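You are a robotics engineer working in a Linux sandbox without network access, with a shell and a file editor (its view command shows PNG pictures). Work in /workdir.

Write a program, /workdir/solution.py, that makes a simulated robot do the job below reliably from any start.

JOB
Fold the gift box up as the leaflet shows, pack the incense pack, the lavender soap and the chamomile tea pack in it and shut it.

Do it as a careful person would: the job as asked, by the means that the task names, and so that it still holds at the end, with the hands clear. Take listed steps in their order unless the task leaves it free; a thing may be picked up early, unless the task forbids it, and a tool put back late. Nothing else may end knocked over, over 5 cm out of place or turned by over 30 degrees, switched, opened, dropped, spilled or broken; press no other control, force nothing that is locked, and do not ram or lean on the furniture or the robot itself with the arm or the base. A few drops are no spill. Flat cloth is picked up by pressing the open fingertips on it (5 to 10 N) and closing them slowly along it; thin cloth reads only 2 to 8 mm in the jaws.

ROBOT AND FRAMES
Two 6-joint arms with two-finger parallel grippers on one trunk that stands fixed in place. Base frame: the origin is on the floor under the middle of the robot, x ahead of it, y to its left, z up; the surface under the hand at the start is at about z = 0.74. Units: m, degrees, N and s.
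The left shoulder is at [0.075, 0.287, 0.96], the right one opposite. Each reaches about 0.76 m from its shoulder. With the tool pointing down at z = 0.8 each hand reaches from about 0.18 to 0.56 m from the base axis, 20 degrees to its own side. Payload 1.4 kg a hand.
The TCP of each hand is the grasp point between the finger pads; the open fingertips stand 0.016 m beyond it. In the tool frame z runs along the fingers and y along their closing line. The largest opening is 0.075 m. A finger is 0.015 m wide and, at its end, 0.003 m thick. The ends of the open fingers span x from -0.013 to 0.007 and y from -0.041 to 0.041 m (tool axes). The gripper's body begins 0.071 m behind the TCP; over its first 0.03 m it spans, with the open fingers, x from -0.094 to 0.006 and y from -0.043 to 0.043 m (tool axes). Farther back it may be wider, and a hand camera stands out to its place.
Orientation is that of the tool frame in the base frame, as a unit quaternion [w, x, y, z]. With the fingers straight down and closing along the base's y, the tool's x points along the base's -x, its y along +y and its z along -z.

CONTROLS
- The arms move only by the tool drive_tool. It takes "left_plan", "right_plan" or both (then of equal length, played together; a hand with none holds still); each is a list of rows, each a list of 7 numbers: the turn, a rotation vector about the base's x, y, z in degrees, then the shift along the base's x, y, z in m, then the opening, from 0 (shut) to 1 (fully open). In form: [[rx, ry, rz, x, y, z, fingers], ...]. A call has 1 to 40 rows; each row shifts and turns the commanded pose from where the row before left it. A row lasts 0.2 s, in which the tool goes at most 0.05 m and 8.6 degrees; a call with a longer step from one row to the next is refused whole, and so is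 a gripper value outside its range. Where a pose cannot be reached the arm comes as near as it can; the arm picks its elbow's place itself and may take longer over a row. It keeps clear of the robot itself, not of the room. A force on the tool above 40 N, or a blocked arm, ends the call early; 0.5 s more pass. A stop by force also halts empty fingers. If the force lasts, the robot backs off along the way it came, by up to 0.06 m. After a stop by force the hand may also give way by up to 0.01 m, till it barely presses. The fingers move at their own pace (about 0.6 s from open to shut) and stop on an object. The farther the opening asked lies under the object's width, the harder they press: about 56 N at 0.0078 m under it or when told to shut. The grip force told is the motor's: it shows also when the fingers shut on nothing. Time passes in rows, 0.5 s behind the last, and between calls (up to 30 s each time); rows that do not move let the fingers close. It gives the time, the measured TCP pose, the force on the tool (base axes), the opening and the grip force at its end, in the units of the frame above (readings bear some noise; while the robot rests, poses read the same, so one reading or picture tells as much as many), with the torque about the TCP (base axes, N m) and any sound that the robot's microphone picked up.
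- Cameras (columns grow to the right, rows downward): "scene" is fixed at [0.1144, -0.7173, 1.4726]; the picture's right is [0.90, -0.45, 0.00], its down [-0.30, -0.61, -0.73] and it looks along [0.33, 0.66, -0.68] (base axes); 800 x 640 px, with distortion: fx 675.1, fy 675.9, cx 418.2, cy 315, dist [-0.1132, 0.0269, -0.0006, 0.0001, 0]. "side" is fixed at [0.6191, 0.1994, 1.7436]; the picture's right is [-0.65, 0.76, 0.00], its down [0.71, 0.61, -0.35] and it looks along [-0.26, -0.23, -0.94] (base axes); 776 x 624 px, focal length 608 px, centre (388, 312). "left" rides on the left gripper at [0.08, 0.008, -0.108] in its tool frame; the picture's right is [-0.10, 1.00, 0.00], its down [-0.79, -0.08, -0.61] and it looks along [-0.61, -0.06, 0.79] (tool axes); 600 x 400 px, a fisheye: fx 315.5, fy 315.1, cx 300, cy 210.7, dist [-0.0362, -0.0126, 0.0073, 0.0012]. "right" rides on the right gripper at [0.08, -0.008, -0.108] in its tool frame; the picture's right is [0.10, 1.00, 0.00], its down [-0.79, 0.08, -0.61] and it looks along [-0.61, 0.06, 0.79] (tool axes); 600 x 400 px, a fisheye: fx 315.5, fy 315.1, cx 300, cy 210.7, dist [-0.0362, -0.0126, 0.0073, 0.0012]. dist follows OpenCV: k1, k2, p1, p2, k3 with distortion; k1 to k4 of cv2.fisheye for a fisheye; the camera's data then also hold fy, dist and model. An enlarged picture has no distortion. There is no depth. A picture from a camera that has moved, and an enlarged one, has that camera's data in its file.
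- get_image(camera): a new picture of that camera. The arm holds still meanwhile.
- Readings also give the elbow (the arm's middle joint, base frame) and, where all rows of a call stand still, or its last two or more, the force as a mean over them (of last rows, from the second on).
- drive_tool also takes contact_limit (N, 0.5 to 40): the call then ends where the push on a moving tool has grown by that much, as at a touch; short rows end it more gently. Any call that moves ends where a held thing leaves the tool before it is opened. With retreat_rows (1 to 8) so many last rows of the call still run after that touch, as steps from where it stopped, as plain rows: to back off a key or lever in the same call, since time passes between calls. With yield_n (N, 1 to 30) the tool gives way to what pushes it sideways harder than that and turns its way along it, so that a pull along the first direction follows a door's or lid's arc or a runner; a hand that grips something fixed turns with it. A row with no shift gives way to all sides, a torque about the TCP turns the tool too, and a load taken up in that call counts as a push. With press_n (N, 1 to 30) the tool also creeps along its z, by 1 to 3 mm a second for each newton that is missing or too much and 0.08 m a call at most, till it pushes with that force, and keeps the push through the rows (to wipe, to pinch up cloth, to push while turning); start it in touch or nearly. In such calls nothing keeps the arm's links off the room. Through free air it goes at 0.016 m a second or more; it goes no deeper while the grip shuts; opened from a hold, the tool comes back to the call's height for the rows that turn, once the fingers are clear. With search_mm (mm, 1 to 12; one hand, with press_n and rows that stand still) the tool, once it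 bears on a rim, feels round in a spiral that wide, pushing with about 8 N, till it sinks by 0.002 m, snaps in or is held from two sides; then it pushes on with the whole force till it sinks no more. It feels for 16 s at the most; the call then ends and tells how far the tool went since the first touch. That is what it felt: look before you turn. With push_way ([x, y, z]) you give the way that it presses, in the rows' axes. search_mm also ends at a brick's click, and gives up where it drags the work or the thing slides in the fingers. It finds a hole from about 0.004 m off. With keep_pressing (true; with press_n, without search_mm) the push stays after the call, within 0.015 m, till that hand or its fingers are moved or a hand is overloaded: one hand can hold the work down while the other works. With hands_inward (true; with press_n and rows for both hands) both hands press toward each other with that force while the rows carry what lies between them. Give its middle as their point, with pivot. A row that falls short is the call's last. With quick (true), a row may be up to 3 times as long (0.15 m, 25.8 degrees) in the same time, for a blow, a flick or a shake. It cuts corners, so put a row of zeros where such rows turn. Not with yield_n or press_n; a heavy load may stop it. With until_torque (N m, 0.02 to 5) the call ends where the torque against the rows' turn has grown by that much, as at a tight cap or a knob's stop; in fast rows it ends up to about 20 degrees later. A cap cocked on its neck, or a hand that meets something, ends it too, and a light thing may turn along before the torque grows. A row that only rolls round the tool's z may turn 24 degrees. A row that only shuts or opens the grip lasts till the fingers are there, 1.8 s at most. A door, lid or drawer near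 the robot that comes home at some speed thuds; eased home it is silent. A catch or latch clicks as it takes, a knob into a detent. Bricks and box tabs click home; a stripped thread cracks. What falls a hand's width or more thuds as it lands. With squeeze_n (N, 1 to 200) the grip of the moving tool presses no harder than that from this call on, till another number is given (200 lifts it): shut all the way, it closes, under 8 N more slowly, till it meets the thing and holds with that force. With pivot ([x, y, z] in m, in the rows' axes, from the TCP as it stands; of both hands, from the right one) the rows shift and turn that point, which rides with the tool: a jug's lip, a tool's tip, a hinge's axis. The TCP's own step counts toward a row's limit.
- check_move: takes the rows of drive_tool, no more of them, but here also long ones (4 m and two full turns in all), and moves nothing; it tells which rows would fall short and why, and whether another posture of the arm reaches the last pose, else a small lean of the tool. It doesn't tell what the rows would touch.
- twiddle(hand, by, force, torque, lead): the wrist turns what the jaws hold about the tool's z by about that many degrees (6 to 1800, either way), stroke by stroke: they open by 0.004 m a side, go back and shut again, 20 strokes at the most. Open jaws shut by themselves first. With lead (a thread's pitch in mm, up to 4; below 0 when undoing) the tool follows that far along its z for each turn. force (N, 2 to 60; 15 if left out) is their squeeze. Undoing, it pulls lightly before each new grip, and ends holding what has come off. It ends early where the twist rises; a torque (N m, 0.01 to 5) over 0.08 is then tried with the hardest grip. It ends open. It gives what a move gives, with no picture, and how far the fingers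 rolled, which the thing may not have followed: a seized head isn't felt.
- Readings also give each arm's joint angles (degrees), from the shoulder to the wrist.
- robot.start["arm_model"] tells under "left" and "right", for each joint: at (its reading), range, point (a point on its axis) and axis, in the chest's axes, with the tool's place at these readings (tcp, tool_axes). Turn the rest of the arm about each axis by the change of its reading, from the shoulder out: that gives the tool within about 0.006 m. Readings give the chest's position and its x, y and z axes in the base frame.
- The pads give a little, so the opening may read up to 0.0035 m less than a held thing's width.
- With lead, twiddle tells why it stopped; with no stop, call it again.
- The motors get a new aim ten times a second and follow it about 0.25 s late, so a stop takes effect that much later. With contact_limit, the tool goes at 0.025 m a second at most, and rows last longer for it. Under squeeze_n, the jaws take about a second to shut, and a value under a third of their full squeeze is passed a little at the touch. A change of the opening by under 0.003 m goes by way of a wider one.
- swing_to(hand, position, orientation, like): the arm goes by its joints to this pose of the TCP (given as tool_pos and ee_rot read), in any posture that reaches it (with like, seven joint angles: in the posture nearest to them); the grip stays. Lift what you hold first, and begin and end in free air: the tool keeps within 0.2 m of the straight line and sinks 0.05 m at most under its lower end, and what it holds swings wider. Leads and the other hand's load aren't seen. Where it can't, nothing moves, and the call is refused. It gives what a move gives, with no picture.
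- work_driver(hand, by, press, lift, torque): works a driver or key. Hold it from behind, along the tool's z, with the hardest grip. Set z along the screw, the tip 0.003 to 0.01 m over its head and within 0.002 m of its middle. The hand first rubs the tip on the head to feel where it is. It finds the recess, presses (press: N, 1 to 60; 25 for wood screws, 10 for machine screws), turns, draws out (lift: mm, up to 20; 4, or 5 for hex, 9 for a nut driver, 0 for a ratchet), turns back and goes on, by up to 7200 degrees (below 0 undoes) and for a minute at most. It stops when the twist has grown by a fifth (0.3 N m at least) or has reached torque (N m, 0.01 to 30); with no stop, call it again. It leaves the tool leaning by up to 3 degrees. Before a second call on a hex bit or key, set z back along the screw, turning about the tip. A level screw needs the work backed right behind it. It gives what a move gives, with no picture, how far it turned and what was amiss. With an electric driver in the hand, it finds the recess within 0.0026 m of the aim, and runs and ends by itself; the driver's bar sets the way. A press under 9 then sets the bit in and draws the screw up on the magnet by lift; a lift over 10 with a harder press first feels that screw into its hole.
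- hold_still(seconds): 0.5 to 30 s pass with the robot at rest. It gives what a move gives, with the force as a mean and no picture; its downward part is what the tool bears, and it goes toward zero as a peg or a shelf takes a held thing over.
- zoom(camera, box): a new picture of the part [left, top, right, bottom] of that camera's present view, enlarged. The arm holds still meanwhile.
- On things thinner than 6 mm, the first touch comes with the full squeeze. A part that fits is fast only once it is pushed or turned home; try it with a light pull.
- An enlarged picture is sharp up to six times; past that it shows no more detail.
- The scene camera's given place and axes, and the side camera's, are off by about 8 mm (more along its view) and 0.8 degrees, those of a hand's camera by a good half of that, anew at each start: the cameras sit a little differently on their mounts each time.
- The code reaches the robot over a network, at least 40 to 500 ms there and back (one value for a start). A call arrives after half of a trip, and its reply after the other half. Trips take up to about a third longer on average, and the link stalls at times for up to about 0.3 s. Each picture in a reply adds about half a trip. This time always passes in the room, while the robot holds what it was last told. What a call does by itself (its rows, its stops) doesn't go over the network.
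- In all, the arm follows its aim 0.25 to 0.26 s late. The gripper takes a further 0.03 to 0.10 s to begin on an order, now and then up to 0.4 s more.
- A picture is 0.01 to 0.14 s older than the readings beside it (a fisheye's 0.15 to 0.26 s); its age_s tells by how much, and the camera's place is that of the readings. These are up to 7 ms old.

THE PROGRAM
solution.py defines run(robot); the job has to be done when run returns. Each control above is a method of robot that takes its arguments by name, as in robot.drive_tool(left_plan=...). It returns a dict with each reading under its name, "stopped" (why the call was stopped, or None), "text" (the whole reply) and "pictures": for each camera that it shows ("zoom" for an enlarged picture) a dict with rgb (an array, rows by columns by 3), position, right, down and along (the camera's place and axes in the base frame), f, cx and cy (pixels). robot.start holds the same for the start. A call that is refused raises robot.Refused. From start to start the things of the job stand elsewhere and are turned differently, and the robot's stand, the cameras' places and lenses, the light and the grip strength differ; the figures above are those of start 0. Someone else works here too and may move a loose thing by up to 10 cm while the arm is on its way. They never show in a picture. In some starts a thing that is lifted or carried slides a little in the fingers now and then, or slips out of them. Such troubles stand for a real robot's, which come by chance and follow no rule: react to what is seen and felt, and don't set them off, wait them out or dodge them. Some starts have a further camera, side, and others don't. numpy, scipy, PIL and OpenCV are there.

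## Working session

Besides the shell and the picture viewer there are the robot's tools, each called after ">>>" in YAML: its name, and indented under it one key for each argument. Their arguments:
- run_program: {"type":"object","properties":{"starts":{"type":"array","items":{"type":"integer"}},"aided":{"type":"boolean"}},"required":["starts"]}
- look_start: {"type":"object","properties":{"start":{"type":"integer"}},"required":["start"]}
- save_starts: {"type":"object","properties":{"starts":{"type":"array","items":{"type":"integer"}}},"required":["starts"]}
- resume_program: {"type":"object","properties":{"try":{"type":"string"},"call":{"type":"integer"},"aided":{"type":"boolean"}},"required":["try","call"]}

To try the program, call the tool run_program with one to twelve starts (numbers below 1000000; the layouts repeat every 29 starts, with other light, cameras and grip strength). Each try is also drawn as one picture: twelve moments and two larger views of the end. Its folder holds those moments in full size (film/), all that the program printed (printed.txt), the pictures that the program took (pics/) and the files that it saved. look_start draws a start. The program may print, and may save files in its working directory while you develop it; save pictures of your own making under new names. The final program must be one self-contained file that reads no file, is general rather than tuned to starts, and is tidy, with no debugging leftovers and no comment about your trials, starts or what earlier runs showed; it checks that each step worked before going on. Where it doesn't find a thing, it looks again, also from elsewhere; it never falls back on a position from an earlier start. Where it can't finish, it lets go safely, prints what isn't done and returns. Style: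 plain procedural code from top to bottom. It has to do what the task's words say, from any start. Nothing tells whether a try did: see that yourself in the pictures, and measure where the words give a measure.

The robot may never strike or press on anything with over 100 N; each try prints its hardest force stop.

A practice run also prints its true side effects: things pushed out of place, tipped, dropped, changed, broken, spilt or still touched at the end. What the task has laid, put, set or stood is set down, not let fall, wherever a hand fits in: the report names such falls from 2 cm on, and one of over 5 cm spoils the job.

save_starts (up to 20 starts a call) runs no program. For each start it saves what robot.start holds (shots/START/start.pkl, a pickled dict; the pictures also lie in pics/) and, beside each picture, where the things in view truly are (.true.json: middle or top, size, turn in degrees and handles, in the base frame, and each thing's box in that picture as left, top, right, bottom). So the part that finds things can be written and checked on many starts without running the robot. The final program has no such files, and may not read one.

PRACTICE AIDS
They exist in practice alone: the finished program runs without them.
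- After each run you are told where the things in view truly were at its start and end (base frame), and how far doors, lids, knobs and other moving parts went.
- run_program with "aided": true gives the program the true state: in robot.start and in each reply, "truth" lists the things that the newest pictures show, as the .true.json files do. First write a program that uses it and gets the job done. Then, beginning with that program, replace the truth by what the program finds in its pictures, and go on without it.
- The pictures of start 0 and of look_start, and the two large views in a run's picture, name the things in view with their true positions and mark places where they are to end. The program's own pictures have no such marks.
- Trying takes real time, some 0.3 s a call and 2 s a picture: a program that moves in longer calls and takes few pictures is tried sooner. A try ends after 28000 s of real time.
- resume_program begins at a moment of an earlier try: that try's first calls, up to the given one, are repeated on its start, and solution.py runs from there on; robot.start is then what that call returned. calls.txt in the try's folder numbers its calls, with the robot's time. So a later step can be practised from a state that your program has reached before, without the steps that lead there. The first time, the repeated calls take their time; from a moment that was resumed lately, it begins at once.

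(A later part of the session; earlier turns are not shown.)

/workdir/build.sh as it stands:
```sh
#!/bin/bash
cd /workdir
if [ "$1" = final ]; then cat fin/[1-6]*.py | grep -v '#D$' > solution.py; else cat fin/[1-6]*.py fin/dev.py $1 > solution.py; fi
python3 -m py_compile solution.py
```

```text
fold the far side up: FORCED the box is not as it was thought to be
fold the near side up: FORCED the arm cannot follow its path
fold the ears in: FORCED the arm cannot follow its path
fold the near wing: FORCED the arm cannot follow its path
fold the far wing: FORCED the arm cannot follow its path
fold the far wing: the fingers missed the panel wing+
pack the incense pack: FORCED it is not where it was seen
pack the lavender soap: FORCED this hand does not reach it
pack the chamomile tea pack: FORCED it slipped out of the fingers
The gift box is folded, packed and shut.

start 65: the program ran to its end; ended at 1061 s after 502 calls; force stops 0; side effects: none; picture: runs/072_start65/film.png
truly, at the start (base frame, m): gift box middle [0.43, -0.194, 0.741], turned 16.0 degrees; incense pack middle [0.512, -0.454, 0.75], turned 154.0 degrees; gift box inside top [0.429, -0.192, 0.743], turned 16.0 degrees; lavender soap middle [0.605, 0.142, 0.75], turned -29.0 degrees; chamomile tea pack middle [0.438, 0.267, 0.75], turned 171.0 degrees; gift box left side middle [0.319, -0.227, 0.741], turned to 0.0 degrees (shut 90.0, open 0.0); gift box left front ear middle [0.349, -0.33, 0.741], turned to -0.0 degrees (shut 90.0, open 0.0); gift box left back ear middle [0.289, -0.126, 0.741], turned to 0.0 degrees (shut 90.0, open 0.0); gift box front wall middle [0.46, -0.296, 0.741], turned to -0.0 degrees (shut 90.0, open 0.0); gift box back wall middle [0.4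, -0.093, 0.741], turned to -0.0 degrees (shut 90.0, open 0.0); gift box wall top middle [0.467, -0.322, 0.741], turned to -0.0 degrees (shut 90.0, open 0.0); gift box inner wall middle [0.475, -0.348, 0.741], turned to 0.0 degrees (shut 90.0, open 0.0); gift box left lid wing middle [0.27, -0.023, 0.741], turned to 0.0 degrees (shut 90.0, open 0.0); gift box right side middle [0.541, -0.161, 0.741], turned to 0.0 degrees (shut 90.0, open 0.0); gift box lid middle [0.372, 0.004, 0.741], turned to 0.0 degrees (shut 90.0, open 0.0); gift box right front ear middle [0.571, -0.265, 0.741], turned to -0.0 degrees (shut 90.0, open 0.0)
truly, at the end (base frame, m): gift box middle [0.384, -0.112, 0.742], turned 10.0 degrees; incense pack middle [0.435, -0.494, 0.75], turned 153.0 degrees; gift box inside top [0.384, -0.11, 0.743], turned 10.0 degrees; lavender soap middle [0.605, 0.142, 0.75], turned -29.0 degrees; chamomile tea pack middle [0.489, 0.339, 0.75], turned -172.0 degrees; gift box left front ear middle [0.331, -0.201, 0.77], turned to 87.4 degrees (shut 90.0, open 0.0); gift box inner wall middle [0.41, -0.269, 0.742], turned to 0.0 degrees (shut 90.0, open 0.0); gift box wall top middle [0.406, -0.243, 0.742], turned to -0.0 degrees (shut 90.0, open 0.0); gift box lid flap middle [0.334, 0.187, 0.742], turned to 0.1 degrees (shut 90.0, open 0.0); gift box front wall middle [0.401, -0.216, 0.742], turned to 0.0 degrees (shut 90.0, open 0.0); gift box left side middle [0.29, -0.127, 0.765], turned to 80.1 degrees (shut 90.0, open 0.0); gift box right front ear middle [0.459, -0.18, 0.766], turned to 86.1 degrees (shut 90.0, open 0.0); gift box lid middle [0.35, 0.092, 0.741], turned to 0.0 degrees (shut 90.0, open 0.0); gift box left lid wing middle [0.245, 0.077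, 0.742], turned to 0.4 degrees (shut 90.0, open 0.0); gift box right lid wing middle [0.453, 0.112, 0.742], turned to 0.9 degrees (shut 90.0, open 0.0); gift box right side middle [0.475, -0.096, 0.766], turned to 88.7 degrees (shut 90.0, open 0.0)
truly, parts that move: gift box left side turns from 90 (shut) to 0 (open) degrees: 0 at the start, 0 to 148.2 on the way, 80.1 at the end; gift box left front ear turns from 90 (shut) to 0 (open) degrees: -0 at the start, -27.8 to 147.8 on the way, 87.4 at the end; gift box left back ear turns from 90 (shut) to 0 (open) degrees: 0 at the start, -28.2 to 4.1 on the way, -13.3 at the end; gift box front wall turns from 90 (shut) to 0 (open) degrees: -0 at the start, -1.9 to 0.6 on the way, 0 at the end; gift box back wall turns from 90 (shut) to 0 (open) degrees: -0 at the start, -1.6 to 4.4 on the way, -0 at the end; gift box wall top turns from 90 (shut) to 0 (open) degrees: -0 at the start, -0.1 to 0.6 on the way, -0 at the end; gift box inner wall turns from 90 (shut) to 0 (open) degrees: 0 at the start, 0 to 0.7 on the way, 0 at the end; gift box left lid wing turns from 90 (shut) to 0 (open) degrees: 0 at the start, 0 to 0.5 on the way, 0.4 at the end
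find the blank: FORCED a fingertip does not show against the card
clear the chamomile tea pack out of the way: FORCED the arm cannot follow its path
fold the far side up: FORCED the arm cannot follow its path
fold the near side up: FORCED the arm cannot follow its path
fold the ears in: FORCED the panel ear- slid out of the fingers
fold the ears in: the fingers missed the panel ear-
fold the ears in: the fingers missed the panel ear-
fold the ears in: the fingers missed the panel ear-
Not done: fold the ears in; fold and lock the front wall; raise the back wall; fold the near wing; fold the far wing; fold the flap; set the box down for packing; pack the incense pack; pack the lavender soap; pack the chamomile tea pack; shut the lid

start 67: the program ran to its end; ended at 1611 s after 652 calls; force stops 0; side effects: none; picture: runs/072_start67/film.png
truly, at the start (base frame, m): gift box middle [0.417, -0.185, 0.741], turned 21.0 degrees; incense pack middle [0.468, -0.439, 0.75], turned 4.0 degrees; gift box inside top [0.417, -0.183, 0.743], turned 21.0 degrees; lavender soap middle [0.438, 0.322, 0.75], turned -64.0 degrees; chamomile tea pack middle [0.597, 0.279, 0.75], turned -81.0 degrees; gift box left front ear middle [0.348, -0.327, 0.741], turned to -0.0 degrees (shut 90.0, open 0.0); gift box front wall middle [0.455, -0.284, 0.741], turned to -0.0 degrees (shut 90.0, open 0.0); gift box left side middle [0.309, -0.227, 0.741], turned to 0.0 degrees (shut 90.0, open 0.0); gift box wall top middle [0.465, -0.309, 0.741], turned to -0.0 degrees (shut 90.0, open 0.0); gift box inner wall middle [0.475, -0.334, 0.741], turned to 0.0 degrees (shut 90.0, open 0.0); gift box lid flap middle [0.309, 0.097, 0.741], turned to 0.0 degrees (shut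 90.0, open 0.0); gift box left lid wing middle [0.244, -0.028, 0.741], turned to 0.0 degrees (shut 90.0, open 0.0); gift box lid middle [0.343, 0.007, 0.741], turned to 0.0 degrees (shut 90.0, open 0.0); gift box left back ear middle [0.272, -0.128, 0.741], turned to 0.0 degrees (shut 90.0, open 0.0); gift box back wall middle [0.379, -0.086, 0.741], turned to -0.0 degrees (shut 90.0, open 0.0); gift box right front ear middle [0.564, -0.244, 0.741], turned to -0.0 degrees (shut 90.0, open 0.0)
truly, at the end (base frame, m): gift box middle [0.375, -0.082, 0.742], turned 9.0 degrees; incense pack middle [0.341, -0.436, 0.75], turned -24.0 degrees; gift box inside top [0.374, -0.081, 0.743], turned 9.0 degrees; lavender soap middle [0.433, 0.369, 0.75], turned 11.0 degrees; chamomile tea pack middle [0.597, 0.279, 0.75], turned -81.0 degrees; gift box inner wall middle [0.393, -0.195, 0.776], turned to 63.6 degrees (shut 90.0, open 0.0); gift box left front ear middle [0.325, -0.171, 0.766], turned to 88.4 degrees (shut 90.0, open 0.0); gift box wall top middle [0.396, -0.21, 0.756], turned to 56.0 degrees (shut 90.0, open 0.0); gift box lid flap middle [0.325, 0.216, 0.741], turned to 0.0 degrees (shut 90.0, open 0.0); gift box front wall middle [0.392, -0.186, 0.747], turned to 13.6 degrees (shut 90.0, open 0.0); gift box left side middle [0.284, -0.098, 0.766], turned to 88.2 degrees (shut 90.0, open 0.0); gift box right front ear middle [0.45, -0.15, 0.766], turned to 88.3 degrees (shut 90.0, open 0.0); gift box lid middle [0.341, 0.121, 0.741], turned to 0.0 degrees (shut 90.0, open 0.0); gift box left lid wing middle [0.236, 0.107, 0.742], turned to 0.9 degrees (shut 90.0, open 0.0); gift box right lid wing middle [0.444, 0.141, 0.742], turned to 0.5 degrees (shut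 90.0, open 0.0); gift box right side middle [0.466, -0.067, 0.766], turned to 88.2 degrees (shut 90.0, open 0.0)
truly, parts that move: gift box left front ear turns from 90 (shut) to 0 (open) degrees: -0 at the start, -29.4 to 149.3 on the way, 88.4 at the end; gift box front wall turns from 90 (shut) to 0 (open) degrees: -0 at the start, -3.8 to 90.7 on the way, 13.6 at the end; gift box left side turns from 90 (shut) to 0 (open) degrees: 0 at the start, 0 to 148.6 on the way, 88.2 at the end; gift box wall top turns from 90 (shut) to 0 (open) degrees: -0 at the start, -0.1 to 97.8 on the way, 56 at the end; gift box inner wall turns from 90 (shut) to 0 (open) degrees: 0 at the start, 0 to 112.7 on the way, 63.6 at the end; gift box lid flap turns from 90 (shut) to 0 (open) degrees: 0 at the start, -0.1 to 0.8 on the way, 0 at the end; gift box left lid wing turns from 90 (shut) to 0 (open) degrees: 0 at the start, 0 to 1.4 on the way, 0.9 at the end; gift box lid turns from 90 (shut) to 0 (open) degrees: 0 at the start, -0.8 to 0.8 on the way, 0 at the end
find the blank: FORCED the arm cannot follow its path
clear the incense pack out of the way: FORCED the arm cannot follow its path
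clear the lavender soap out of the way: FORCED it is not to be seen
fold the far side up: FORCED the arm cannot follow its path
fold the near side up: FORCED the arm cannot follow its path
fold the ears in: FORCED the arm cannot follow its path
fold and lock the front wall: FORCED the arm cannot follow its path
fold and lock the front wall: the inner wall did not come down
fold and lock the front wall: the tabs did not click home
fold and lock the front wall: the inner wall did not come down
Not done: fold and lock the front wall; raise the back wall; fold the near wing; fold the far wing; fold the flap; set the box down for packing; pack the incense pack; pack the lavender soap; pack the chamomile tea pack; shut the lid

start 68: the program ran to its end; ended at 1861 s after 891 calls; force stops 0; side effects: none; picture: runs/072_start68/film.png
truly, at the start (base frame, m): gift box middle [0.324, -0.172, 0.741], turned -29.0 degrees; incense pack middle [0.411, -0.492, 0.75], turned -139.0 degrees; gift box inside top [0.325, -0.171, 0.743], turned -29.0 degrees; lavender soap middle [0.524, 0.14, 0.75], turned -47.0 degrees; chamomile tea pack middle [0.401, 0.219, 0.75], turned 104.0 degrees; gift box left back ear middle [0.275, -0.024, 0.741], turned to 0.0 degrees (shut 90.0, open 0.0); gift box left lid wing middle [0.335, 0.062, 0.741], turned to 0.0 degrees (shut 90.0, open 0.0); gift box front wall middle [0.272, -0.264, 0.741], turned to -0.0 degrees (shut 90.0, open 0.0); gift box back wall middle [0.376, -0.08, 0.741], turned to -0.0 degrees (shut 90.0, open 0.0); gift box lid middle [0.425, 0.008, 0.741], turned to 0.0 degrees (shut 90.0, open 0.0); gift box left side middle [0.223, -0.115, 0.741], turned to 0.0 degrees (shut 90.0, open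 0.0); gift box right side middle [0.425, -0.229, 0.741], turned to 0.0 degrees (shut 90.0, open 0.0); gift box wall top middle [0.259, -0.288, 0.741], turned to -0.0 degrees (shut 90.0, open 0.0); gift box right front ear middle [0.372, -0.322, 0.741], turned to -0.0 degrees (shut 90.0, open 0.0); gift box inner wall middle [0.246, -0.312, 0.741], turned to 0.0 degrees (shut 90.0, open 0.0); gift box left front ear middle [0.171, -0.209, 0.741], turned to -0.0 degrees (shut 90.0, open 0.0)
truly, at the end (base frame, m): gift box middle [0.377, -0.053, 0.741], turned 13.0 degrees; incense pack middle [0.364, 0.0, 0.753], turned -167.0 degrees; gift box inside top [0.377, -0.052, 0.743], turned 13.0 degrees; lavender soap middle [0.419, -0.058, 0.753], turned -77.0 degrees; chamomile tea pack middle [0.345, -0.076, 0.753], turned 103.0 degrees; gift box left front ear middle [0.334, -0.144, 0.766], turned to 89.6 degrees (shut 90.0, open 0.0); gift box wall top middle [0.395, -0.13, 0.79], turned to 81.2 degrees (shut 90.0, open 0.0); gift box front wall middle [0.395, -0.133, 0.766], turned to 89.5 degrees (shut 90.0, open 0.0); gift box inner wall middle [0.394, -0.126, 0.767], turned to 97.8 degrees (shut 90.0, open 0.0); gift box left side middle [0.288, -0.074, 0.766], turned to 89.9 degrees (shut 90.0, open 0.0); gift box left lid wing middle [0.291, -0.068, 0.768], turned to 90.1 degrees (shut 90.0, open 0.0); gift box right front ear middle [0.455, -0.116, 0.766], turned to 89.6 degrees (shut 90.0, open 0.0); gift box lid middle [0.376, -0.046, 0.786], turned to 94.9 degrees (shut 90.0, open 0.0); gift box back wall middle [0.359, 0.027, 0.766], turned to 87.5 degrees (shut 90.0, open 0.0); gift box right back ear middle [0.423, 0.037, 0.766], turned to 89.4 degrees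 (shut 90.0, open 0.0); gift box left back ear middle [0.297, 0.009, 0.766], turned to 89.4 degrees (shut 90.0, open 0.0)
truly, parts that move: gift box left back ear turns from 90 (shut) to 0 (open) degrees: 0 at the start, -28.6 to 148.6 on the way, 89.4 at the end; gift box left lid wing turns from 90 (shut) to 0 (open) degrees: 0 at the start, 0 to 154.7 on the way, 90.1 at the end; gift box front wall turns from 90 (shut) to 0 (open) degrees: -0 at the start, -1.3 to 90.6 on the way, 89.5 at the end; gift box back wall turns from 90 (shut) to 0 (open) degrees: -0 at the start, -1.6 to 90.5 on the way, 87.5 at the end; gift box lid turns from 90 (shut) to 0 (open) degrees: 0 at the start, -0.5 to 94.9 on the way, 94.9 at the end; gift box left side turns from 90 (shut) to 0 (open) degrees: 0 at the start, 0 to 148.3 on the way, 89.9 at the end; gift box right side turns from 90 (shut) to 0 (open) degrees: 0 at the start, 0 to 149.1 on the way, 89.8 at the end; gift box wall top turns from 90 (shut) to 0 (open) degrees: -0 at the start, -0.2 to 98.1 on the way, 81.2 at the end
find the blank: FORCED the arm cannot follow its path
clear the lavender soap out of the way: FORCED the arm cannot follow its path
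clear the chamomile tea pack out of the way: FORCED it is not where it was seen
fold the far side up: FORCED the box is not as it was thought to be
fold the ears in: FORCED the arm cannot follow its path
fold and lock the front wall: FORCED the arm cannot follow its path
fold the near wing: FORCED the arm cannot follow its path
set the box down for packing: FORCED the arm cannot follow its path
pack the incense pack: FORCED it slipped out of the fingers
pack the lavender soap: FORCED it has come down on something
pack the chamomile tea pack: FORCED the box is not as it was thought to be
shut the lid: FORCED a wing has caught on a side
The gift box is folded, packed and shut.

start 69: the program ran to its end; ended at 1972 s after 953 calls; force stops 0; side effects: none; picture: runs/072_start69/film.png
truly, at the start (base frame, m): gift box middle [0.332, -0.084, 0.741], turned 17.0 degrees; incense pack middle [0.399, -0.343, 0.75], turned 145.0 degrees; gift box inside top [0.332, -0.083, 0.743], turned 17.0 degrees; lavender soap middle [0.586, 0.015, 0.75], turned 48.0 degrees; chamomile tea pack middle [0.542, 0.39, 0.75], turned 51.0 degrees; gift box front wall middle [0.363, -0.186, 0.741], turned to -0.0 degrees (shut 90.0, open 0.0); gift box wall top middle [0.371, -0.212, 0.741], turned to -0.0 degrees (shut 90.0, open 0.0); gift box inner wall middle [0.378, -0.238, 0.741], turned to 0.0 degrees (shut 90.0, open 0.0); gift box left front ear middle [0.253, -0.22, 0.741], turned to -0.0 degrees (shut 90.0, open 0.0); gift box right front ear middle [0.474, -0.154, 0.741], turned to -0.0 degrees (shut 90.0, open 0.0); gift box left side middle [0.222, -0.118, 0.741], turned to 0.0 degrees (shut 90.0, open 0.0); gift box lid middle [0.273, 0.113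, 0.741], turned to 0.0 degrees (shut 90.0, open 0.0); gift box back wall middle [0.302, 0.017, 0.741], turned to -0.0 degrees (shut 90.0, open 0.0); gift box right side middle [0.443, -0.051, 0.741], turned to 0.0 degrees (shut 90.0, open 0.0); gift box left lid wing middle [0.171, 0.086, 0.741], turned to 0.0 degrees (shut 90.0, open 0.0); gift box left back ear middle [0.192, -0.017, 0.741], turned to 0.0 degrees (shut 90.0, open 0.0)
truly, at the end (base frame, m): gift box middle [0.38, -0.059, 0.741], turned 14.0 degrees; incense pack middle [0.369, -0.007, 0.753], turned -169.0 degrees; gift box inside top [0.38, -0.057, 0.743], turned 14.0 degrees; lavender soap middle [0.421, -0.052, 0.753], turned 101.0 degrees; chamomile tea pack middle [0.348, -0.069, 0.753], turned -77.0 degrees; gift box left front ear middle [0.339, -0.15, 0.766], turned to 89.6 degrees (shut 90.0, open 0.0); gift box wall top middle [0.399, -0.135, 0.79], turned to 82.8 degrees (shut 90.0, open 0.0); gift box front wall middle [0.4, -0.138, 0.766], turned to 89.4 degrees (shut 90.0, open 0.0); gift box inner wall middle [0.398, -0.131, 0.767], turned to 96.2 degrees (shut 90.0, open 0.0); gift box lid flap middle [0.397, -0.127, 0.765], turned to 85.4 degrees (shut 90.0, open 0.0); gift box left side middle [0.291, -0.081, 0.766], turned to 89.7 degrees (shut 90.0, open 0.0); gift box left lid wing middle [0.294, -0.076, 0.769], turned to 87.8 degrees (shut 90.0, open 0.0); gift box right front ear middle [0.46, -0.12, 0.766], turned to 89.6 degrees (shut 90.0, open 0.0); gift box lid middle [0.378, -0.052, 0.787], turned to 94.3 degrees (shut 90.0, open 0.0); gift box back wall middle [0.36, 0.021, 0.766], turned to 87.5 degrees (shut 90.0, open 0.0); gift box left back ear middle [0.298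, 0.001, 0.766], turned to 89.4 degrees (shut 90.0, open 0.0)
truly, parts that move: gift box front wall turns from 90 (shut) to 0 (open) degrees: -0 at the start, -2.5 to 90.9 on the way, 89.4 at the end; gift box wall top turns from 90 (shut) to 0 (open) degrees: -0 at the start, -0 to 98.2 on the way, 82.8 at the end; gift box inner wall turns from 90 (shut) to 0 (open) degrees: 0 at the start, 0 to 109.8 on the way, 96.2 at the end; gift box left front ear turns from 90 (shut) to 0 (open) degrees: -0 at the start, -20.4 to 146.9 on the way, 89.6 at the end; gift box right front ear turns from 90 (shut) to 0 (open) degrees: -0 at the start, -42.3 to 149.6 on the way, 89.6 at the end; gift box left side turns from 90 (shut) to 0 (open) degrees: 0 at the start, 0 to 145.1 on the way, 89.7 at the end; gift box lid turns from 90 (shut) to 0 (open) degrees: 0 at the start, -1.6 to 94.3 on the way, 94.3 at the end; gift box back wall turns from 90 (shut) to 0 (open) degrees: -0 at the start, -3.6 to 90.5 on the way, 87.5 at the end
find the blank: FORCED the arm cannot follow its path
clear the incense pack out of the way: FORCED the arm cannot follow its path
clear the lavender soap out of the way: FORCED the arm cannot follow its path
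clear the chamomile tea pack out of the way: FORCED it is not to be seen
fold the far side up: FORCED the arm cannot follow its path
fold the near side up: FORCED the arm cannot follow its path
fold the ears in: FORCED the arm cannot follow its path
fold and lock the front wall: FORCED the arm cannot follow its path
raise the back wall: FORCED the arm cannot follow its path
fold the far wing: FORCED the arm cannot follow its path
fold the far wing: the fingers missed the panel wing+
fold the far wing: the fingers missed the panel wing+
set the box down for packing: FORCED the arm cannot follow its path
pack the lavender soap: FORCED the arm cannot follow its path
pack the chamomile tea pack: FORCED no hand reaches it
shut the lid: FORCED the arm cannot follow its path
The gift box is folded, packed and shut.

start 70: the program ran to its end; ended at 2291 s after 990 calls; force stops 0; side effects: none; picture: runs/072_start70/film.png
truly, at the start (base frame, m): gift box middle [0.454, -0.124, 0.741], turned 23.0 degrees; incense pack middle [0.463, -0.372, 0.75], turned -160.0 degrees; gift box inside top [0.453, -0.122, 0.743], turned 23.0 degrees; lavender soap middle [0.352, 0.222, 0.75], turned -178.0 degrees; chamomile tea pack middle [0.461, 0.258, 0.75], turned -82.0 degrees; gift box lid middle [0.373, 0.066, 0.741], turned to 0.0 degrees (shut 90.0, open 0.0); gift box lid flap middle [0.336, 0.155, 0.741], turned to 0.0 degrees (shut 90.0, open 0.0); gift box left lid wing middle [0.275, 0.028, 0.741], turned to 0.0 degrees (shut 90.0, open 0.0); gift box right lid wing middle [0.469, 0.11, 0.741], turned to 0.0 degrees (shut 90.0, open 0.0); gift box back wall middle [0.412, -0.026, 0.741], turned to -0.0 degrees (shut 90.0, open 0.0); gift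 box left back ear middle [0.306, -0.072, 0.741], turned to 0.0 degrees (shut 90.0, open 0.0); gift box left side middle [0.347, -0.169, 0.741], turned to 0.0 degrees (shut 90.0, open 0.0); gift box right back ear middle [0.519, 0.018, 0.741], turned to 0.0 degrees (shut 90.0, open 0.0); gift box left front ear middle [0.389, -0.268, 0.741], turned to -0.0 degrees (shut 90.0, open 0.0); gift box front wall middle [0.495, -0.221, 0.741], turned to -0.0 degrees (shut 90.0, open 0.0); gift box wall top middle [0.505, -0.246, 0.741], turned to -0.0 degrees (shut 90.0, open 0.0)
truly, at the end (base frame, m): gift box middle [0.381, -0.049, 0.741], turned 12.0 degrees; incense pack middle [0.372, 0.0, 0.753], turned -165.0 degrees; gift box inside top [0.381, -0.047, 0.743], turned 12.0 degrees; lavender soap middle [0.421, -0.052, 0.753], turned 102.0 degrees; chamomile tea pack middle [0.349, -0.069, 0.753], turned -77.0 degrees; gift box left front ear middle [0.336, -0.138, 0.766], turned to 89.6 degrees (shut 90.0, open 0.0); gift box wall top middle [0.397, -0.125, 0.79], turned to 83.8 degrees (shut 90.0, open 0.0); gift box front wall middle [0.398, -0.129, 0.766], turned to 89.4 degrees (shut 90.0, open 0.0); gift box inner wall middle [0.397, -0.122, 0.767], turned to 95.3 degrees (shut 90.0, open 0.0); gift box lid flap middle [0.396, -0.117, 0.764], turned to 85.3 degrees (shut 90.0, open 0.0); gift box left side middle [0.291, -0.068, 0.766], turned to 89.6 degrees (shut 90.0, open 0.0); gift box left lid wing middle [0.294, -0.063, 0.768], turned to 87.8 degrees (shut 90.0, open 0.0); gift box right front ear middle [0.458, -0.112, 0.766], turned to 89.6 degrees (shut 90.0, open 0.0); gift box lid middle [0.379, -0.042, 0.787], turned to 94.4 degrees (shut 90.0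, open 0.0); gift box back wall middle [0.364, 0.032, 0.766], turned to 87.8 degrees (shut 90.0, open 0.0); gift box left back ear middle [0.301, 0.014, 0.766], turned to 89.9 degrees (shut 90.0, open 0.0)
truly, parts that move: gift box lid turns from 90 (shut) to 0 (open) degrees: 0 at the start, -1.3 to 94.4 on the way, 94.4 at the end; gift box lid flap turns from 90 (shut) to 0 (open) degrees: 0 at the start, -19.2 to 121.9 on the way, 85.3 at the end; gift box left lid wing turns from 90 (shut) to 0 (open) degrees: 0 at the start, -0.2 to 141.2 on the way, 87.8 at the end; gift box right lid wing turns from 90 (shut) to 0 (open) degrees: 0 at the start, -0.6 to 152.9 on the way, 87.8 at the end; gift box back wall turns from 90 (shut) to 0 (open) degrees: -0 at the start, -6.7 to 90.5 on the way, 87.8 at the end; gift box left back ear turns from 90 (shut) to 0 (open) degrees: 0 at the start, -26.6 to 148.1 on the way, 89.9 at the end; gift box left side turns from 90 (shut) to 0 (open) degrees: 0 at the start, 0 to 147.1 on the way, 89.6 at the end; gift box right back ear turns from 90 (shut) to 0 (open) degrees: 0 at the start, -33.5 to 149.2 on the way, 89.9 at the end
find the blank: FORCED the arm cannot follow its path
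clear the incense pack out of the way: FORCED the arm cannot follow its path
clear the lavender soap out of the way: FORCED the arm cannot follow its path
clear the chamomile tea pack out of the way: FORCED the arm cannot follow its path
fold the far side up: FORCED the arm cannot follow its path
fold the near side up: FORCED the arm cannot follow its path
fold the ears in: FORCED the fingers missed the panel ear-
fold and lock the front wall: FORCED the arm cannot follow its path
raise the back wall: FORCED the arm cannot follow its path
fold the near wing: FORCED the arm cannot follow its path
fold the far wing: the panel wing+ slid out of the fingers
fold the flap: FORCED the arm cannot follow its path
pack the incense pack: FORCED the arm cannot follow its path
pack the lavender soap: FORCED it is not where it was seen
pack the chamomile tea pack: FORCED the arm cannot follow its path
The gift box is folded, packed and shut.
```

```bash
cd /workdir; ./build.sh; for s in 67 46; do echo "=== $s"; awk '/front wall 0/{f=1} f' runs/072_start$s/log.txt | grep -v '  s[012] ' | cut -c1-165 | head -60; done
```

```text
=== 67
1144 == fold and lock the front wall 0
1149 look#90 r n155 b0.00 d -12,-15,3 t -2,-4,-3 front-2(-0) top0(-0) est 379,-101,11 true 391,-95,15
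1158 look#91 r n63 b0.02 d -1,4,-1 t 1,0,-1 side+86(89) side-86(88) est 392,-94,13 true 391,-95,15
1164 jaws r w1.8 tip 95,-41,23 e 2,0,-1 F 1,0,0 | 
1181 jaws r w39.9 tip 95,-42,26 e 3,0,2 F -1,-1,0 | front23
1189 look#92 r n153 b0.00 d -1,-2,3 t -2,0,0 front23(23) top0(1) est 393,-99,14 true 395,-96,15
1199 bear -0 l w0.1 tip 4,17,5 e 4,-8,22 F -1,2,6 | 
1199 bear -0 l w0.1 tip 4,17,5 e 4,-8,22 F -1,2,6 | 
1201 look#93 r n140 b0.00 d -4,9,1 t 0,0,0 est 395,-97,14 true 402,-104,15
1222 low r w30.9 tip 10,-74,4 e 10,2,10 F -2,1,4 | ear-90 front88 side-90 top97 inner55 ear+90
1232 jaws r w8.6 tip 7,-75,5 e 7,3,2 F 0,-1,2 | front90 top67 inner113
1234 jaws r w12.7 tip 7,-75,5 e 7,3,2 F -1,0,1 | top70 inner105
1238 jaws r w8.6 tip 1,-77,10 e 1,1,-5 F -1,1,0 | inner110
1240 !! FORCED the arm cannot follow its path
1240 == fold and lock the front wall 1
1241 jaws r w24.9 tip 5,-86,10 e 2,1,-3 F 0,1,-1 | front88 inner92
1249 >> heard: thud
1273 find_box [787, 791] est 379,-181,15 true 379,-166,14
1284 look#98 r n125 b0.00 d 2,-16,1 t 0,0,1 est 379,-181,15 true 379,-166,14
1295 look#99 r n156 b0.00 d -4,-1,2 t -2,0,0 front52(50) top60(55) est 376,-167,14 true 379,-166,14
1308 bear -1 l w0.0 tip 4,15,6 e 4,-10,27 F -1,4,6 | front50 side-89 top55 inner63
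1308 bear -1 l w0.0 tip 4,15,6 e 4,-10,27 F -1,4,6 | 
1310 look#100 r n144 b0.01 d -3,9,1 t 0,0,0 est 380,-166,13 true 385,-175,14
1330 low r w30.0 tip 7,-96,10 e 7,-18,17 F -1,-3,10 | front-0 top96 inner89
1340 jaws r w0.1 tip 9,-90,11 e 9,-11,8 F 0,-1,3 | 
1340 !! the inner wall did not come down
1340 == fold and lock the front wall 2
1352 >> right(row 8: joint 4 at its end (1 is at the shoulder); short by 0.012 m and 7.0 degrees)
1373 find_box [1041, 1044] est 375,-148,14 true 376,-145,13
1384 look#105 r n128 b0.02 d 2,17,0 t 0,-1,1 est 375,-148,14 true 376,-145,13
1396 look#106 r n123 b0.01 d 1,6,-1 t 0,1,0 est 378,-165,13 true 376,-145,13
1405 look#107 l n157 b0.00 d -1,-25,1 t 0,0,1 est 379,-171,13 true 376,-145,13
1405 drag [17.2 63.7] -2 [('l', '15,300,0', 137, '1,-1,-10'), ('r', '-15,-45,0', -163, '1,0,-10')]
1422 look#108 r n130 b0.01 d -6,16,-1 t -2,-4,-2 est 381,-105,11 true 378,-90,13
1428 look#109 l n153 b0.00 d 5,-5,2 t 0,0,0 est 387,-119,13 true 378,-90,13
1428 drag [-2.8 15.3] -2 [('l', '15,300,0', 137, '1,-1,-10'), ('r', '-15,-45,0', -163, '1,0,-10')]
1444 look#110 r n119 b0.00 d -3,1,-1 t 0,-1,0 est 381,-105,11 true 373,-74,11
1452 look#111 r n130 b0.01 d 1,15,1 t -1,0,0 front90(15) top82(56) est 384,-105,11 true 373,-74,11
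1463 jaws r w0.0 tip 3,-79,19 e 3,-1,4 F 0,0,2 | front0 top65 inner78
1465 jaws r w0.0 tip 3,-79,19 e 3,-1,4 F 0,0,2 | 
1468 stroke r w0.0 tip 3,-76,7 e 3,2,20 F -4,0,12 | top81 inner104
1470 jaws r w0.0 tip 3,-76,7 e 3,2,20 F -3,-1,11 | 
1472 jaws r w12.8 tip 6,-75,7 e 6,3,20 F -1,0,10 | 
1480 look#112 r n47 b0.07 d 5,0,0 t 0,1,1 est 385,-120,12 true 374,-86,10
1487 seat r w0.0 tip 2,-76,45 e 1,-2,3 F 0,1,1 | front17 top56 inner64
1492 look#113 r n49 b0.08 d 1,0,0 t 0,1,0 est 382,-121,10 true 374,-86,10
1498 seat r w0.1 tip 2,-76,33 e 3,-2,5 F 1,0,1 | front11 top63 inner74
1500 !! the tabs did not click home
1500 == fold and lock the front wall 3
1532 find_box [714, 712] est 369,-77,11 true 374,-86,10
1544 look#118 r n144 b0.00 d 2,14,1 t 2,1,2 est 369,-77,11 true 374,-86,10
1555 look#119 r n140 b0.02 d -5,20,-1 t -2,-3,-1 front45(14) top55(56) est 373,-93,10 true 374,-86,10
1568 bear -0 l w0.0 tip 5,19,5 e 5,-5,21 F -2,2,6 | front14 top56 inner64
1568 bear -0 l w0.0 tip 5,19,5 e 5,-5,21 F -2,2,6 | 
1569 look#120 r n123 b0.02 d -3,7,-1 t 0,0,0 est 380,-111,10 true 379,-93,10
1590 low r w29.7 tip 7,-75,8 e 6,1,14 F -1,0,8 | front-0 top83 inner101
1599 jaws r w0.0 tip 6,-81,9 e 6,-2,6 F 0,1,2 | inner97
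1599 !! the inner wall did not come down
1599 == let go 0
1611 END 652 calls {'ear-': 88, 'front': 14, 'side-': 88, 'top': 56, 'inner': 64, 'flap': 0, 'wing-': 1, 'lid': 0, 'rear-': 87, 'back': 0, 'ear+': 88, 'side+': 88, '
=== 46
1184 == fold and lock the front wall 0
1189 look#112 r n237 b0.01 d -3,-4,1 t -1,0,0 front-1(-1) top-0(1) est 381,-105,10 true 383,-101,10
1197 look#113 r n52 b0.02 d 1,7,-2 t 1,0,1 side+86(90) side-82(86) est 382,-100,10 true 383,-101,10
1202 jaws r w1.9 tip 93,-40,26 e 1,2,2 F -2,-1,0 | 
1218 jaws r w40.1 tip 93,-44,26 e 1,-2,2 F -3,-1,1 | front28
1225 look#114 r n222 b0.02 d -1,-2,2 t -1,0,0 front27(28) top0(1) est 382,-106,10 true 385,-105,10
1234 bear -10 l w0.1 tip 6,7,15 e 6,-17,31 F -3,7,9 | front26
1234 bear -10 l w0.1 tip 6,7,15 e 6,-17,31 F -3,7,9 | 
1235 look#115 r n183 b0.01 d -9,18,1 t 0,0,0 est 384,-104,10 true 396,-121,10
1254 low r w30.6 tip 4,-72,5 e 4,4,11 F 0,0,5 | side-90 ear-90 front88 top97 inner56 ear+90
1263 !! FORCED the arm cannot follow its path
1263 == fold and lock the front wall 1
1264 jaws r w24.9 tip 14,-95,4 e 5,1,3 F -4,0,2 | top71 inner90
1272 >> heard: thud
1291 find_box [637, 637] est 378,-116,10 true 387,-170,9
1302 look#120 r n106 b0.02 d 5,-18,2 t 5,0,4 est 378,-116,10 true 387,-170,9
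1312 look#121 r n105 b0.01 d -1,7,1 t 3,0,-1 est 377,-101,6 true 387,-170,9
1320 look#122 l n107 b0.01 d 7,79,0 t 0,0,1 est 377,-108,7 true 387,-170,9
1320 drag [4.3 3. ] 4 [('l', '93,303,0', -180, '3,0,-9')]
1333 look#123 r n97 b0.02 d 12,4,1 t 0,0,1 est 381,-105,11 true 385,-171,11
1341 look#124 r n247 b0.00 d -4,59,1 t -5,0,-1 front47(50) top54(55) est 373,-111,10 true 385,-171,11
1352 bear -14 l w0.1 tip 5,6,20 e 5,-17,41 F -2,4,7 | 
1352 bear -14 l w0.1 tip 5,6,20 e 5,-17,41 F -2,4,7 | 
1353 look#125 r n206 b0.01 d -6,16,0 t 0,0,0 est 385,-168,11 true 394,-185,11
1371 low r w29.9 tip 6,-82,10 e 6,-5,16 F 1,0,11 | front-0 top91 inner94
1371 >> left (row 4: the arm would meet the other arm; short by 0.008 m and 0.0 degrees)
1373 >> left (row 1: the arm would meet the other arm; short by 0.026 m and 1.0 degrees)
1374 >> left (row 1: the arm would meet the other arm; short by 0.026 m and 1.0 degrees)
1375 >> left (row 1: the arm would meet the other arm; short by 0.025 m and 1.0 degrees)
1376 !! the arm cannot follow its path
1376 == fold and lock the front wall 2
1405 find_box [995, 1003] est 387,-185,10 true 389,-182,10
1417 look#130 r n169 b0.02 d -4,12,-1 t -2,-2,0 est 387,-185,10 true 389,-182,10
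1427 look#131 r n169 b0.01 d 2,5,0 t -2,-1,0 est 393,-196,10 true 389,-182,10
1435 look#132 l n133 b0.00 d 10,-1,-2 t 2,-1,2 est 393,-201,10 true 389,-182,10
1435 drag [ 3.6 79.9] 1 [('l', '15,300,0', 140, '1,-1,-10'), ('r', '-15,-45,0', -160, '1,0,-10')]
1450 look#133 r n172 b0.01 d -2,12,1 t 0,-1,0 est 383,-122,11 true 382,-113,11
1455 look#134 l n132 b0.00 d -4,-4,1 t -1,0,1 est 387,-133,11 true 382,-113,11
1455 drag [-0.4 28.8] 0 [('l', '15,300,0', 139, '1,-1,-10'), ('r', '-15,-45,0', -161, '1,0,-10')]
1470 look#135 r n161 b0.01 d 1,3,0 t 0,1,1 est 381,-105,11 true 378,-86,10
1477 look#136 r n184 b0.02 d -3,0,1 t -1,0,-1 front45(17) top54(56) est 382,-108,10 true 378,-86,10
1487 bear -7 l w0.0 tip 7,5,13 e 7,-19,29 F -1,5,11 | 
1487 bear -7 l w0.0 tip 7,5,13 e 7,-19,29 F -1,5,11 | 
1488 look#137 r n180 b0.02 d -7,14,-1 t 0,0,0 est 383,-107,11 true 389,-101,11
1506 low r w29.3 tip 8,-72,11 e 8,4,17 F -1,1,10 | front-0 top85 inner100
1514 jaws r w0.1 tip 8,-78,9 e 8,0,6 F 0,1,4 | back-0
1514 !! the inner wall did not come down
1514 == fold and lock the front wall 3
1540 find_box [671, 673] est 385,-76,11 true 385,-94,10
1552 look#142 r n187 b0.01 d 4,32,-1 t -1,-2,2 est 385,-76,11 true 385,-94,10
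1562 look#143 r n167 b0.01 d 2,5,0 t -1,-1,0 est 389,-109,9 true 385,-94,10
1569 look#144 l n135 b0.00 d 3,-6,-1 t 1,-1,2 est 388,-115,10 true 385,-94,10
1569 drag [-5.3 10.6] 1 [('l', '15,300,0', 140, '1,-1,-10'), ('r', '-15,-45,0', -160, '1,0,-10')]
1583 look#145 r n163 b0.01 d -3,-5,1 t 0,-1,0 est 381,-105,11 true 377,-78,11
1591 look#146 r n186 b0.02 d -2,0,1 t -1,0,-1 front43(15) top55(56) est 382,-100,11 true 377,-78,11
1600 bear -7 l w0.0 tip 8,5,13 e 8,-18,29 F -1,5,12 | 
1600 bear -7 l w0.0 tip 8,5,13 e 8,-18,29 F -1,5,12 | 
1601 look#147 r n179 b0.02 d -7,15,0 t 0,0,0 est 383,-99,12 true 389,-94,11
1619 low r w30.1 tip 8,-73,11 e 8,3,17 F 1,1,11 | front-0 top85 inner100
1628 jaws r w0.0 tip 9,-80,10 e 8,-2,7 F 0,0,3 | 
```

```bash
cd /workdir && awk '/FORCED the panel ear-/{f=1} f' runs/072_start65/log.txt | grep -E 'ear|!!' | cut -c1-165 | head -24; echo; awk '/near wing 0/{f=1} /far wing 0/{f=0} f' runs/072_start58/log.txt | grep -E 'wing|!!|back'| cut -c1-165;  echo; awk '/far wing 0/{f=1} /flap 0/{f=0} f' runs/072_start69/log.txt | grep -E 'wing|!!|back'| cut -c1-165; echo; awk '/far wing 0/{f=1} /far wing 1/{f=0} f' runs/072_start70/log.txt | cut -c1-165
```

```text
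796 !! FORCED the panel ear- slid out of the fingers
796 == fold the ears in 1
797 jaws r w18.0 tip -64,-48,29 e -1,-2,1 F -1,-1,-1 | side-89 ear-136
859   s0 l w0.2 tip 0,339,-1 e 0,0,2 F -1,0,2 | side-80 ear-88
877 bear -3 l w0.0 tip 57,236,8 e 2,-3,12 F -6,4,11 | 
877 bear -3 l w0.0 tip 57,236,8 e 2,-3,12 F -6,4,11 | 
882 look#90 r n66 b0.01 d 0,7,2 t -1,1,-1 side+84(89) side-86(80) ear-15(88) est 386,-106,12 true 390,-107,12
890 !! the fingers missed the panel ear-
890 == fold the ears in 2
948 bear -3 l w0.0 tip 58,237,7 e 3,-2,12 F -2,1,8 | 
948 bear -3 l w0.0 tip 58,237,7 e 3,-2,12 F -2,1,8 | 
953 look#97 r n68 b0.01 d 1,9,2 t -2,1,-1 side+84(89) side-86(80) ear-45(88) est 388,-109,12 true 391,-111,12
961 !! the fingers missed the panel ear-
961 == fold the ears in 3
1036 bear -4 l w0.0 tip 58,236,8 e 3,-3,13 F -4,3,10 | 
1036 bear -4 l w0.0 tip 58,236,8 e 3,-3,13 F -4,3,10 | 
1042 look#106 r n69 b0.01 d 0,8,2 t -2,0,-1 side+85(89) side-86(80) ear-45(88) est 380,-109,10 true 384,-112,9
1049 !! the fingers missed the panel ear-
1061 END 502 calls {'side-': 80, 'ear-': 87, 'rear-': -13, 'front': 0, 'back': 0, 'top': 0, 'inner': 0, 'wing-': 0, 'side+': 89, 'lid': 0, 'ear+': 86, 'flap': 0, 're

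1037 == fold the near wing 0
1046 look#98 l n107 b0.07 d -2,-4,0 t 0,-1,1 back45(16) lid17(16) wing-0(1) est 400,-125,15 true 398,-123,16
1051 jaws l w2.1 tip -118,172,138 e 0,2,2 F 1,1,0 | back16 rear+89 lid18
1067 dwell l w2.0 tip -59,163,147 e 0,4,5 F -1,0,1 | wing-155 flap-18 lid22
1067 !! FORCED the panel wing- slid out of the fingers
1067 == fold the near wing 1
1068 jaws l w18.0 tip -62,169,143 e -1,5,1 F -1,0,0 | wing-92 flap-5 lid15
1122 jaws r w9.0 tip 3,-78,14 e 3,0,-2 F 0,0,1 | back38
1128 look#105 l n131 b0.05 d -3,3,0 t -2,0,1 back35(38) lid15(15) est 400,-125,15 true 400,-127,15
1138 look#106 l n112 b0.08 d 2,3,0 t -1,0,1 back38(38) lid15(15) wing-30(92) est 400,-125,15 true 400,-127,15
1146 !! the fingers missed the panel wing-
1146 == fold the near wing 2
1208 look#113 l n153 b0.01 d -17,0,-1 t -1,-1,3 back37(38) lid14(14) est 400,-125,15 true 400,-127,15
1218 look#114 l n111 b0.05 d 1,1,0 t -1,0,1 back39(38) lid14(14) wing-30(92) est 400,-125,15 true 400,-127,15
1226 !! the fingers missed the panel wing-
1226 == fold the near wing 3
1287 look#121 l n139 b0.02 d -8,4,0 t -2,0,2 back40(38) lid9(14) est 400,-125,15 true 401,-129,15
1298 look#122 l n109 b0.09 d -5,-4,0 t -1,0,2 back42(38) lid10(14) wing-59(92) est 400,-125,15 true 401,-129,15
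1306 jaws l w2.1 tip -100,172,144 e 3,7,3 F 0,2,0 | wing-61
1320 dwell l w2.3 tip -55,183,137 e 4,7,5 F -1,1,3 | wing-156 flap-16
1325 jaws l w24.0 tip -85,170,144 e 4,8,1 F 0,1,0 | wing-91 flap-7

1232 == fold the far wing 0
1233 !! FORCED the arm cannot follow its path
1233 == fold the far wing 1
1285 jaws r w8.7 tip 5,-80,11 e 5,-3,-5 F 0,0,0 | top82 back38
1291 look#127 l n126 b0.09 d -4,16,-1 t -1,1,2 back20(38) lid29(11) est 385,-120,15 true 390,-129,14
1300 look#128 l n138 b0.01 d -10,12,0 t -1,2,2 back35(38) lid17(11) est 388,-118,7 true 393,-125,6
1330 look#129 l n125 b0.05 d -5,20,1 t -1,1,1 back43(38) lid14(16) wing+60(1) est 388,-118,7 true 392,-125,6
1339 !! the fingers missed the panel wing+
1339 == fold the far wing 2
1398 look#136 l n131 b0.13 d -4,11,0 t 0,1,3 back39(38) lid14(14) est 385,-120,15 true 386,-129,14
1407 look#137 l n141 b0.08 d -2,21,0 t -1,2,2 back38(38) lid11(14) wing+56(0) est 385,-120,15 true 386,-129,14
1415 !! the fingers missed the panel wing+
1415 == fold the far wing 3
1467 jaws r w9.1 tip 7,-82,11 e 8,-4,-5 F -1,1,1 | back36
1473 look#144 l n153 b0.09 d -5,16,-2 t -1,1,2 back33(36) lid14(12) est 385,-120,15 true 388,-131,14
1481 look#145 l n132 b0.04 d -1,22,0 t -2,2,1 back32(36) lid11(12) wing+24(-0) est 385,-120,15 true 388,-131,14
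1489 jaws l w2.0 tip 108,199,120 e -6,3,4 F 1,0,0 | lid11 wing+22
1504 dwell l w2.5 tip 55,203,115 e -5,7,0 F 3,0,1 | lid15 flap-15 wing+151
1508 jaws l w24.2 tip 80,189,130 e -8,6,1 F -1,0,1 | lid12 flap-12 wing+89

1534 == fold the far wing 0
1541 look#131 l n105 b0.04 d -24,5,-1 t 0,0,-2 back27(43) lid19(13) wing+0(0) est 385,-120,15 true 397,-125,16
1548 jaws l w1.6 tip 127,206,111 e 9,2,6 F 0,0,0 | lid10
1548 STOP stopped in row 10 (left hand): the held thing left the tool; the commanded 
1565 dwell l w0.1 tip 60,195,113 e 1,0,-1 F 2,-1,-1 | lid12
1565 !! the panel wing+ slid out of the fingers
```

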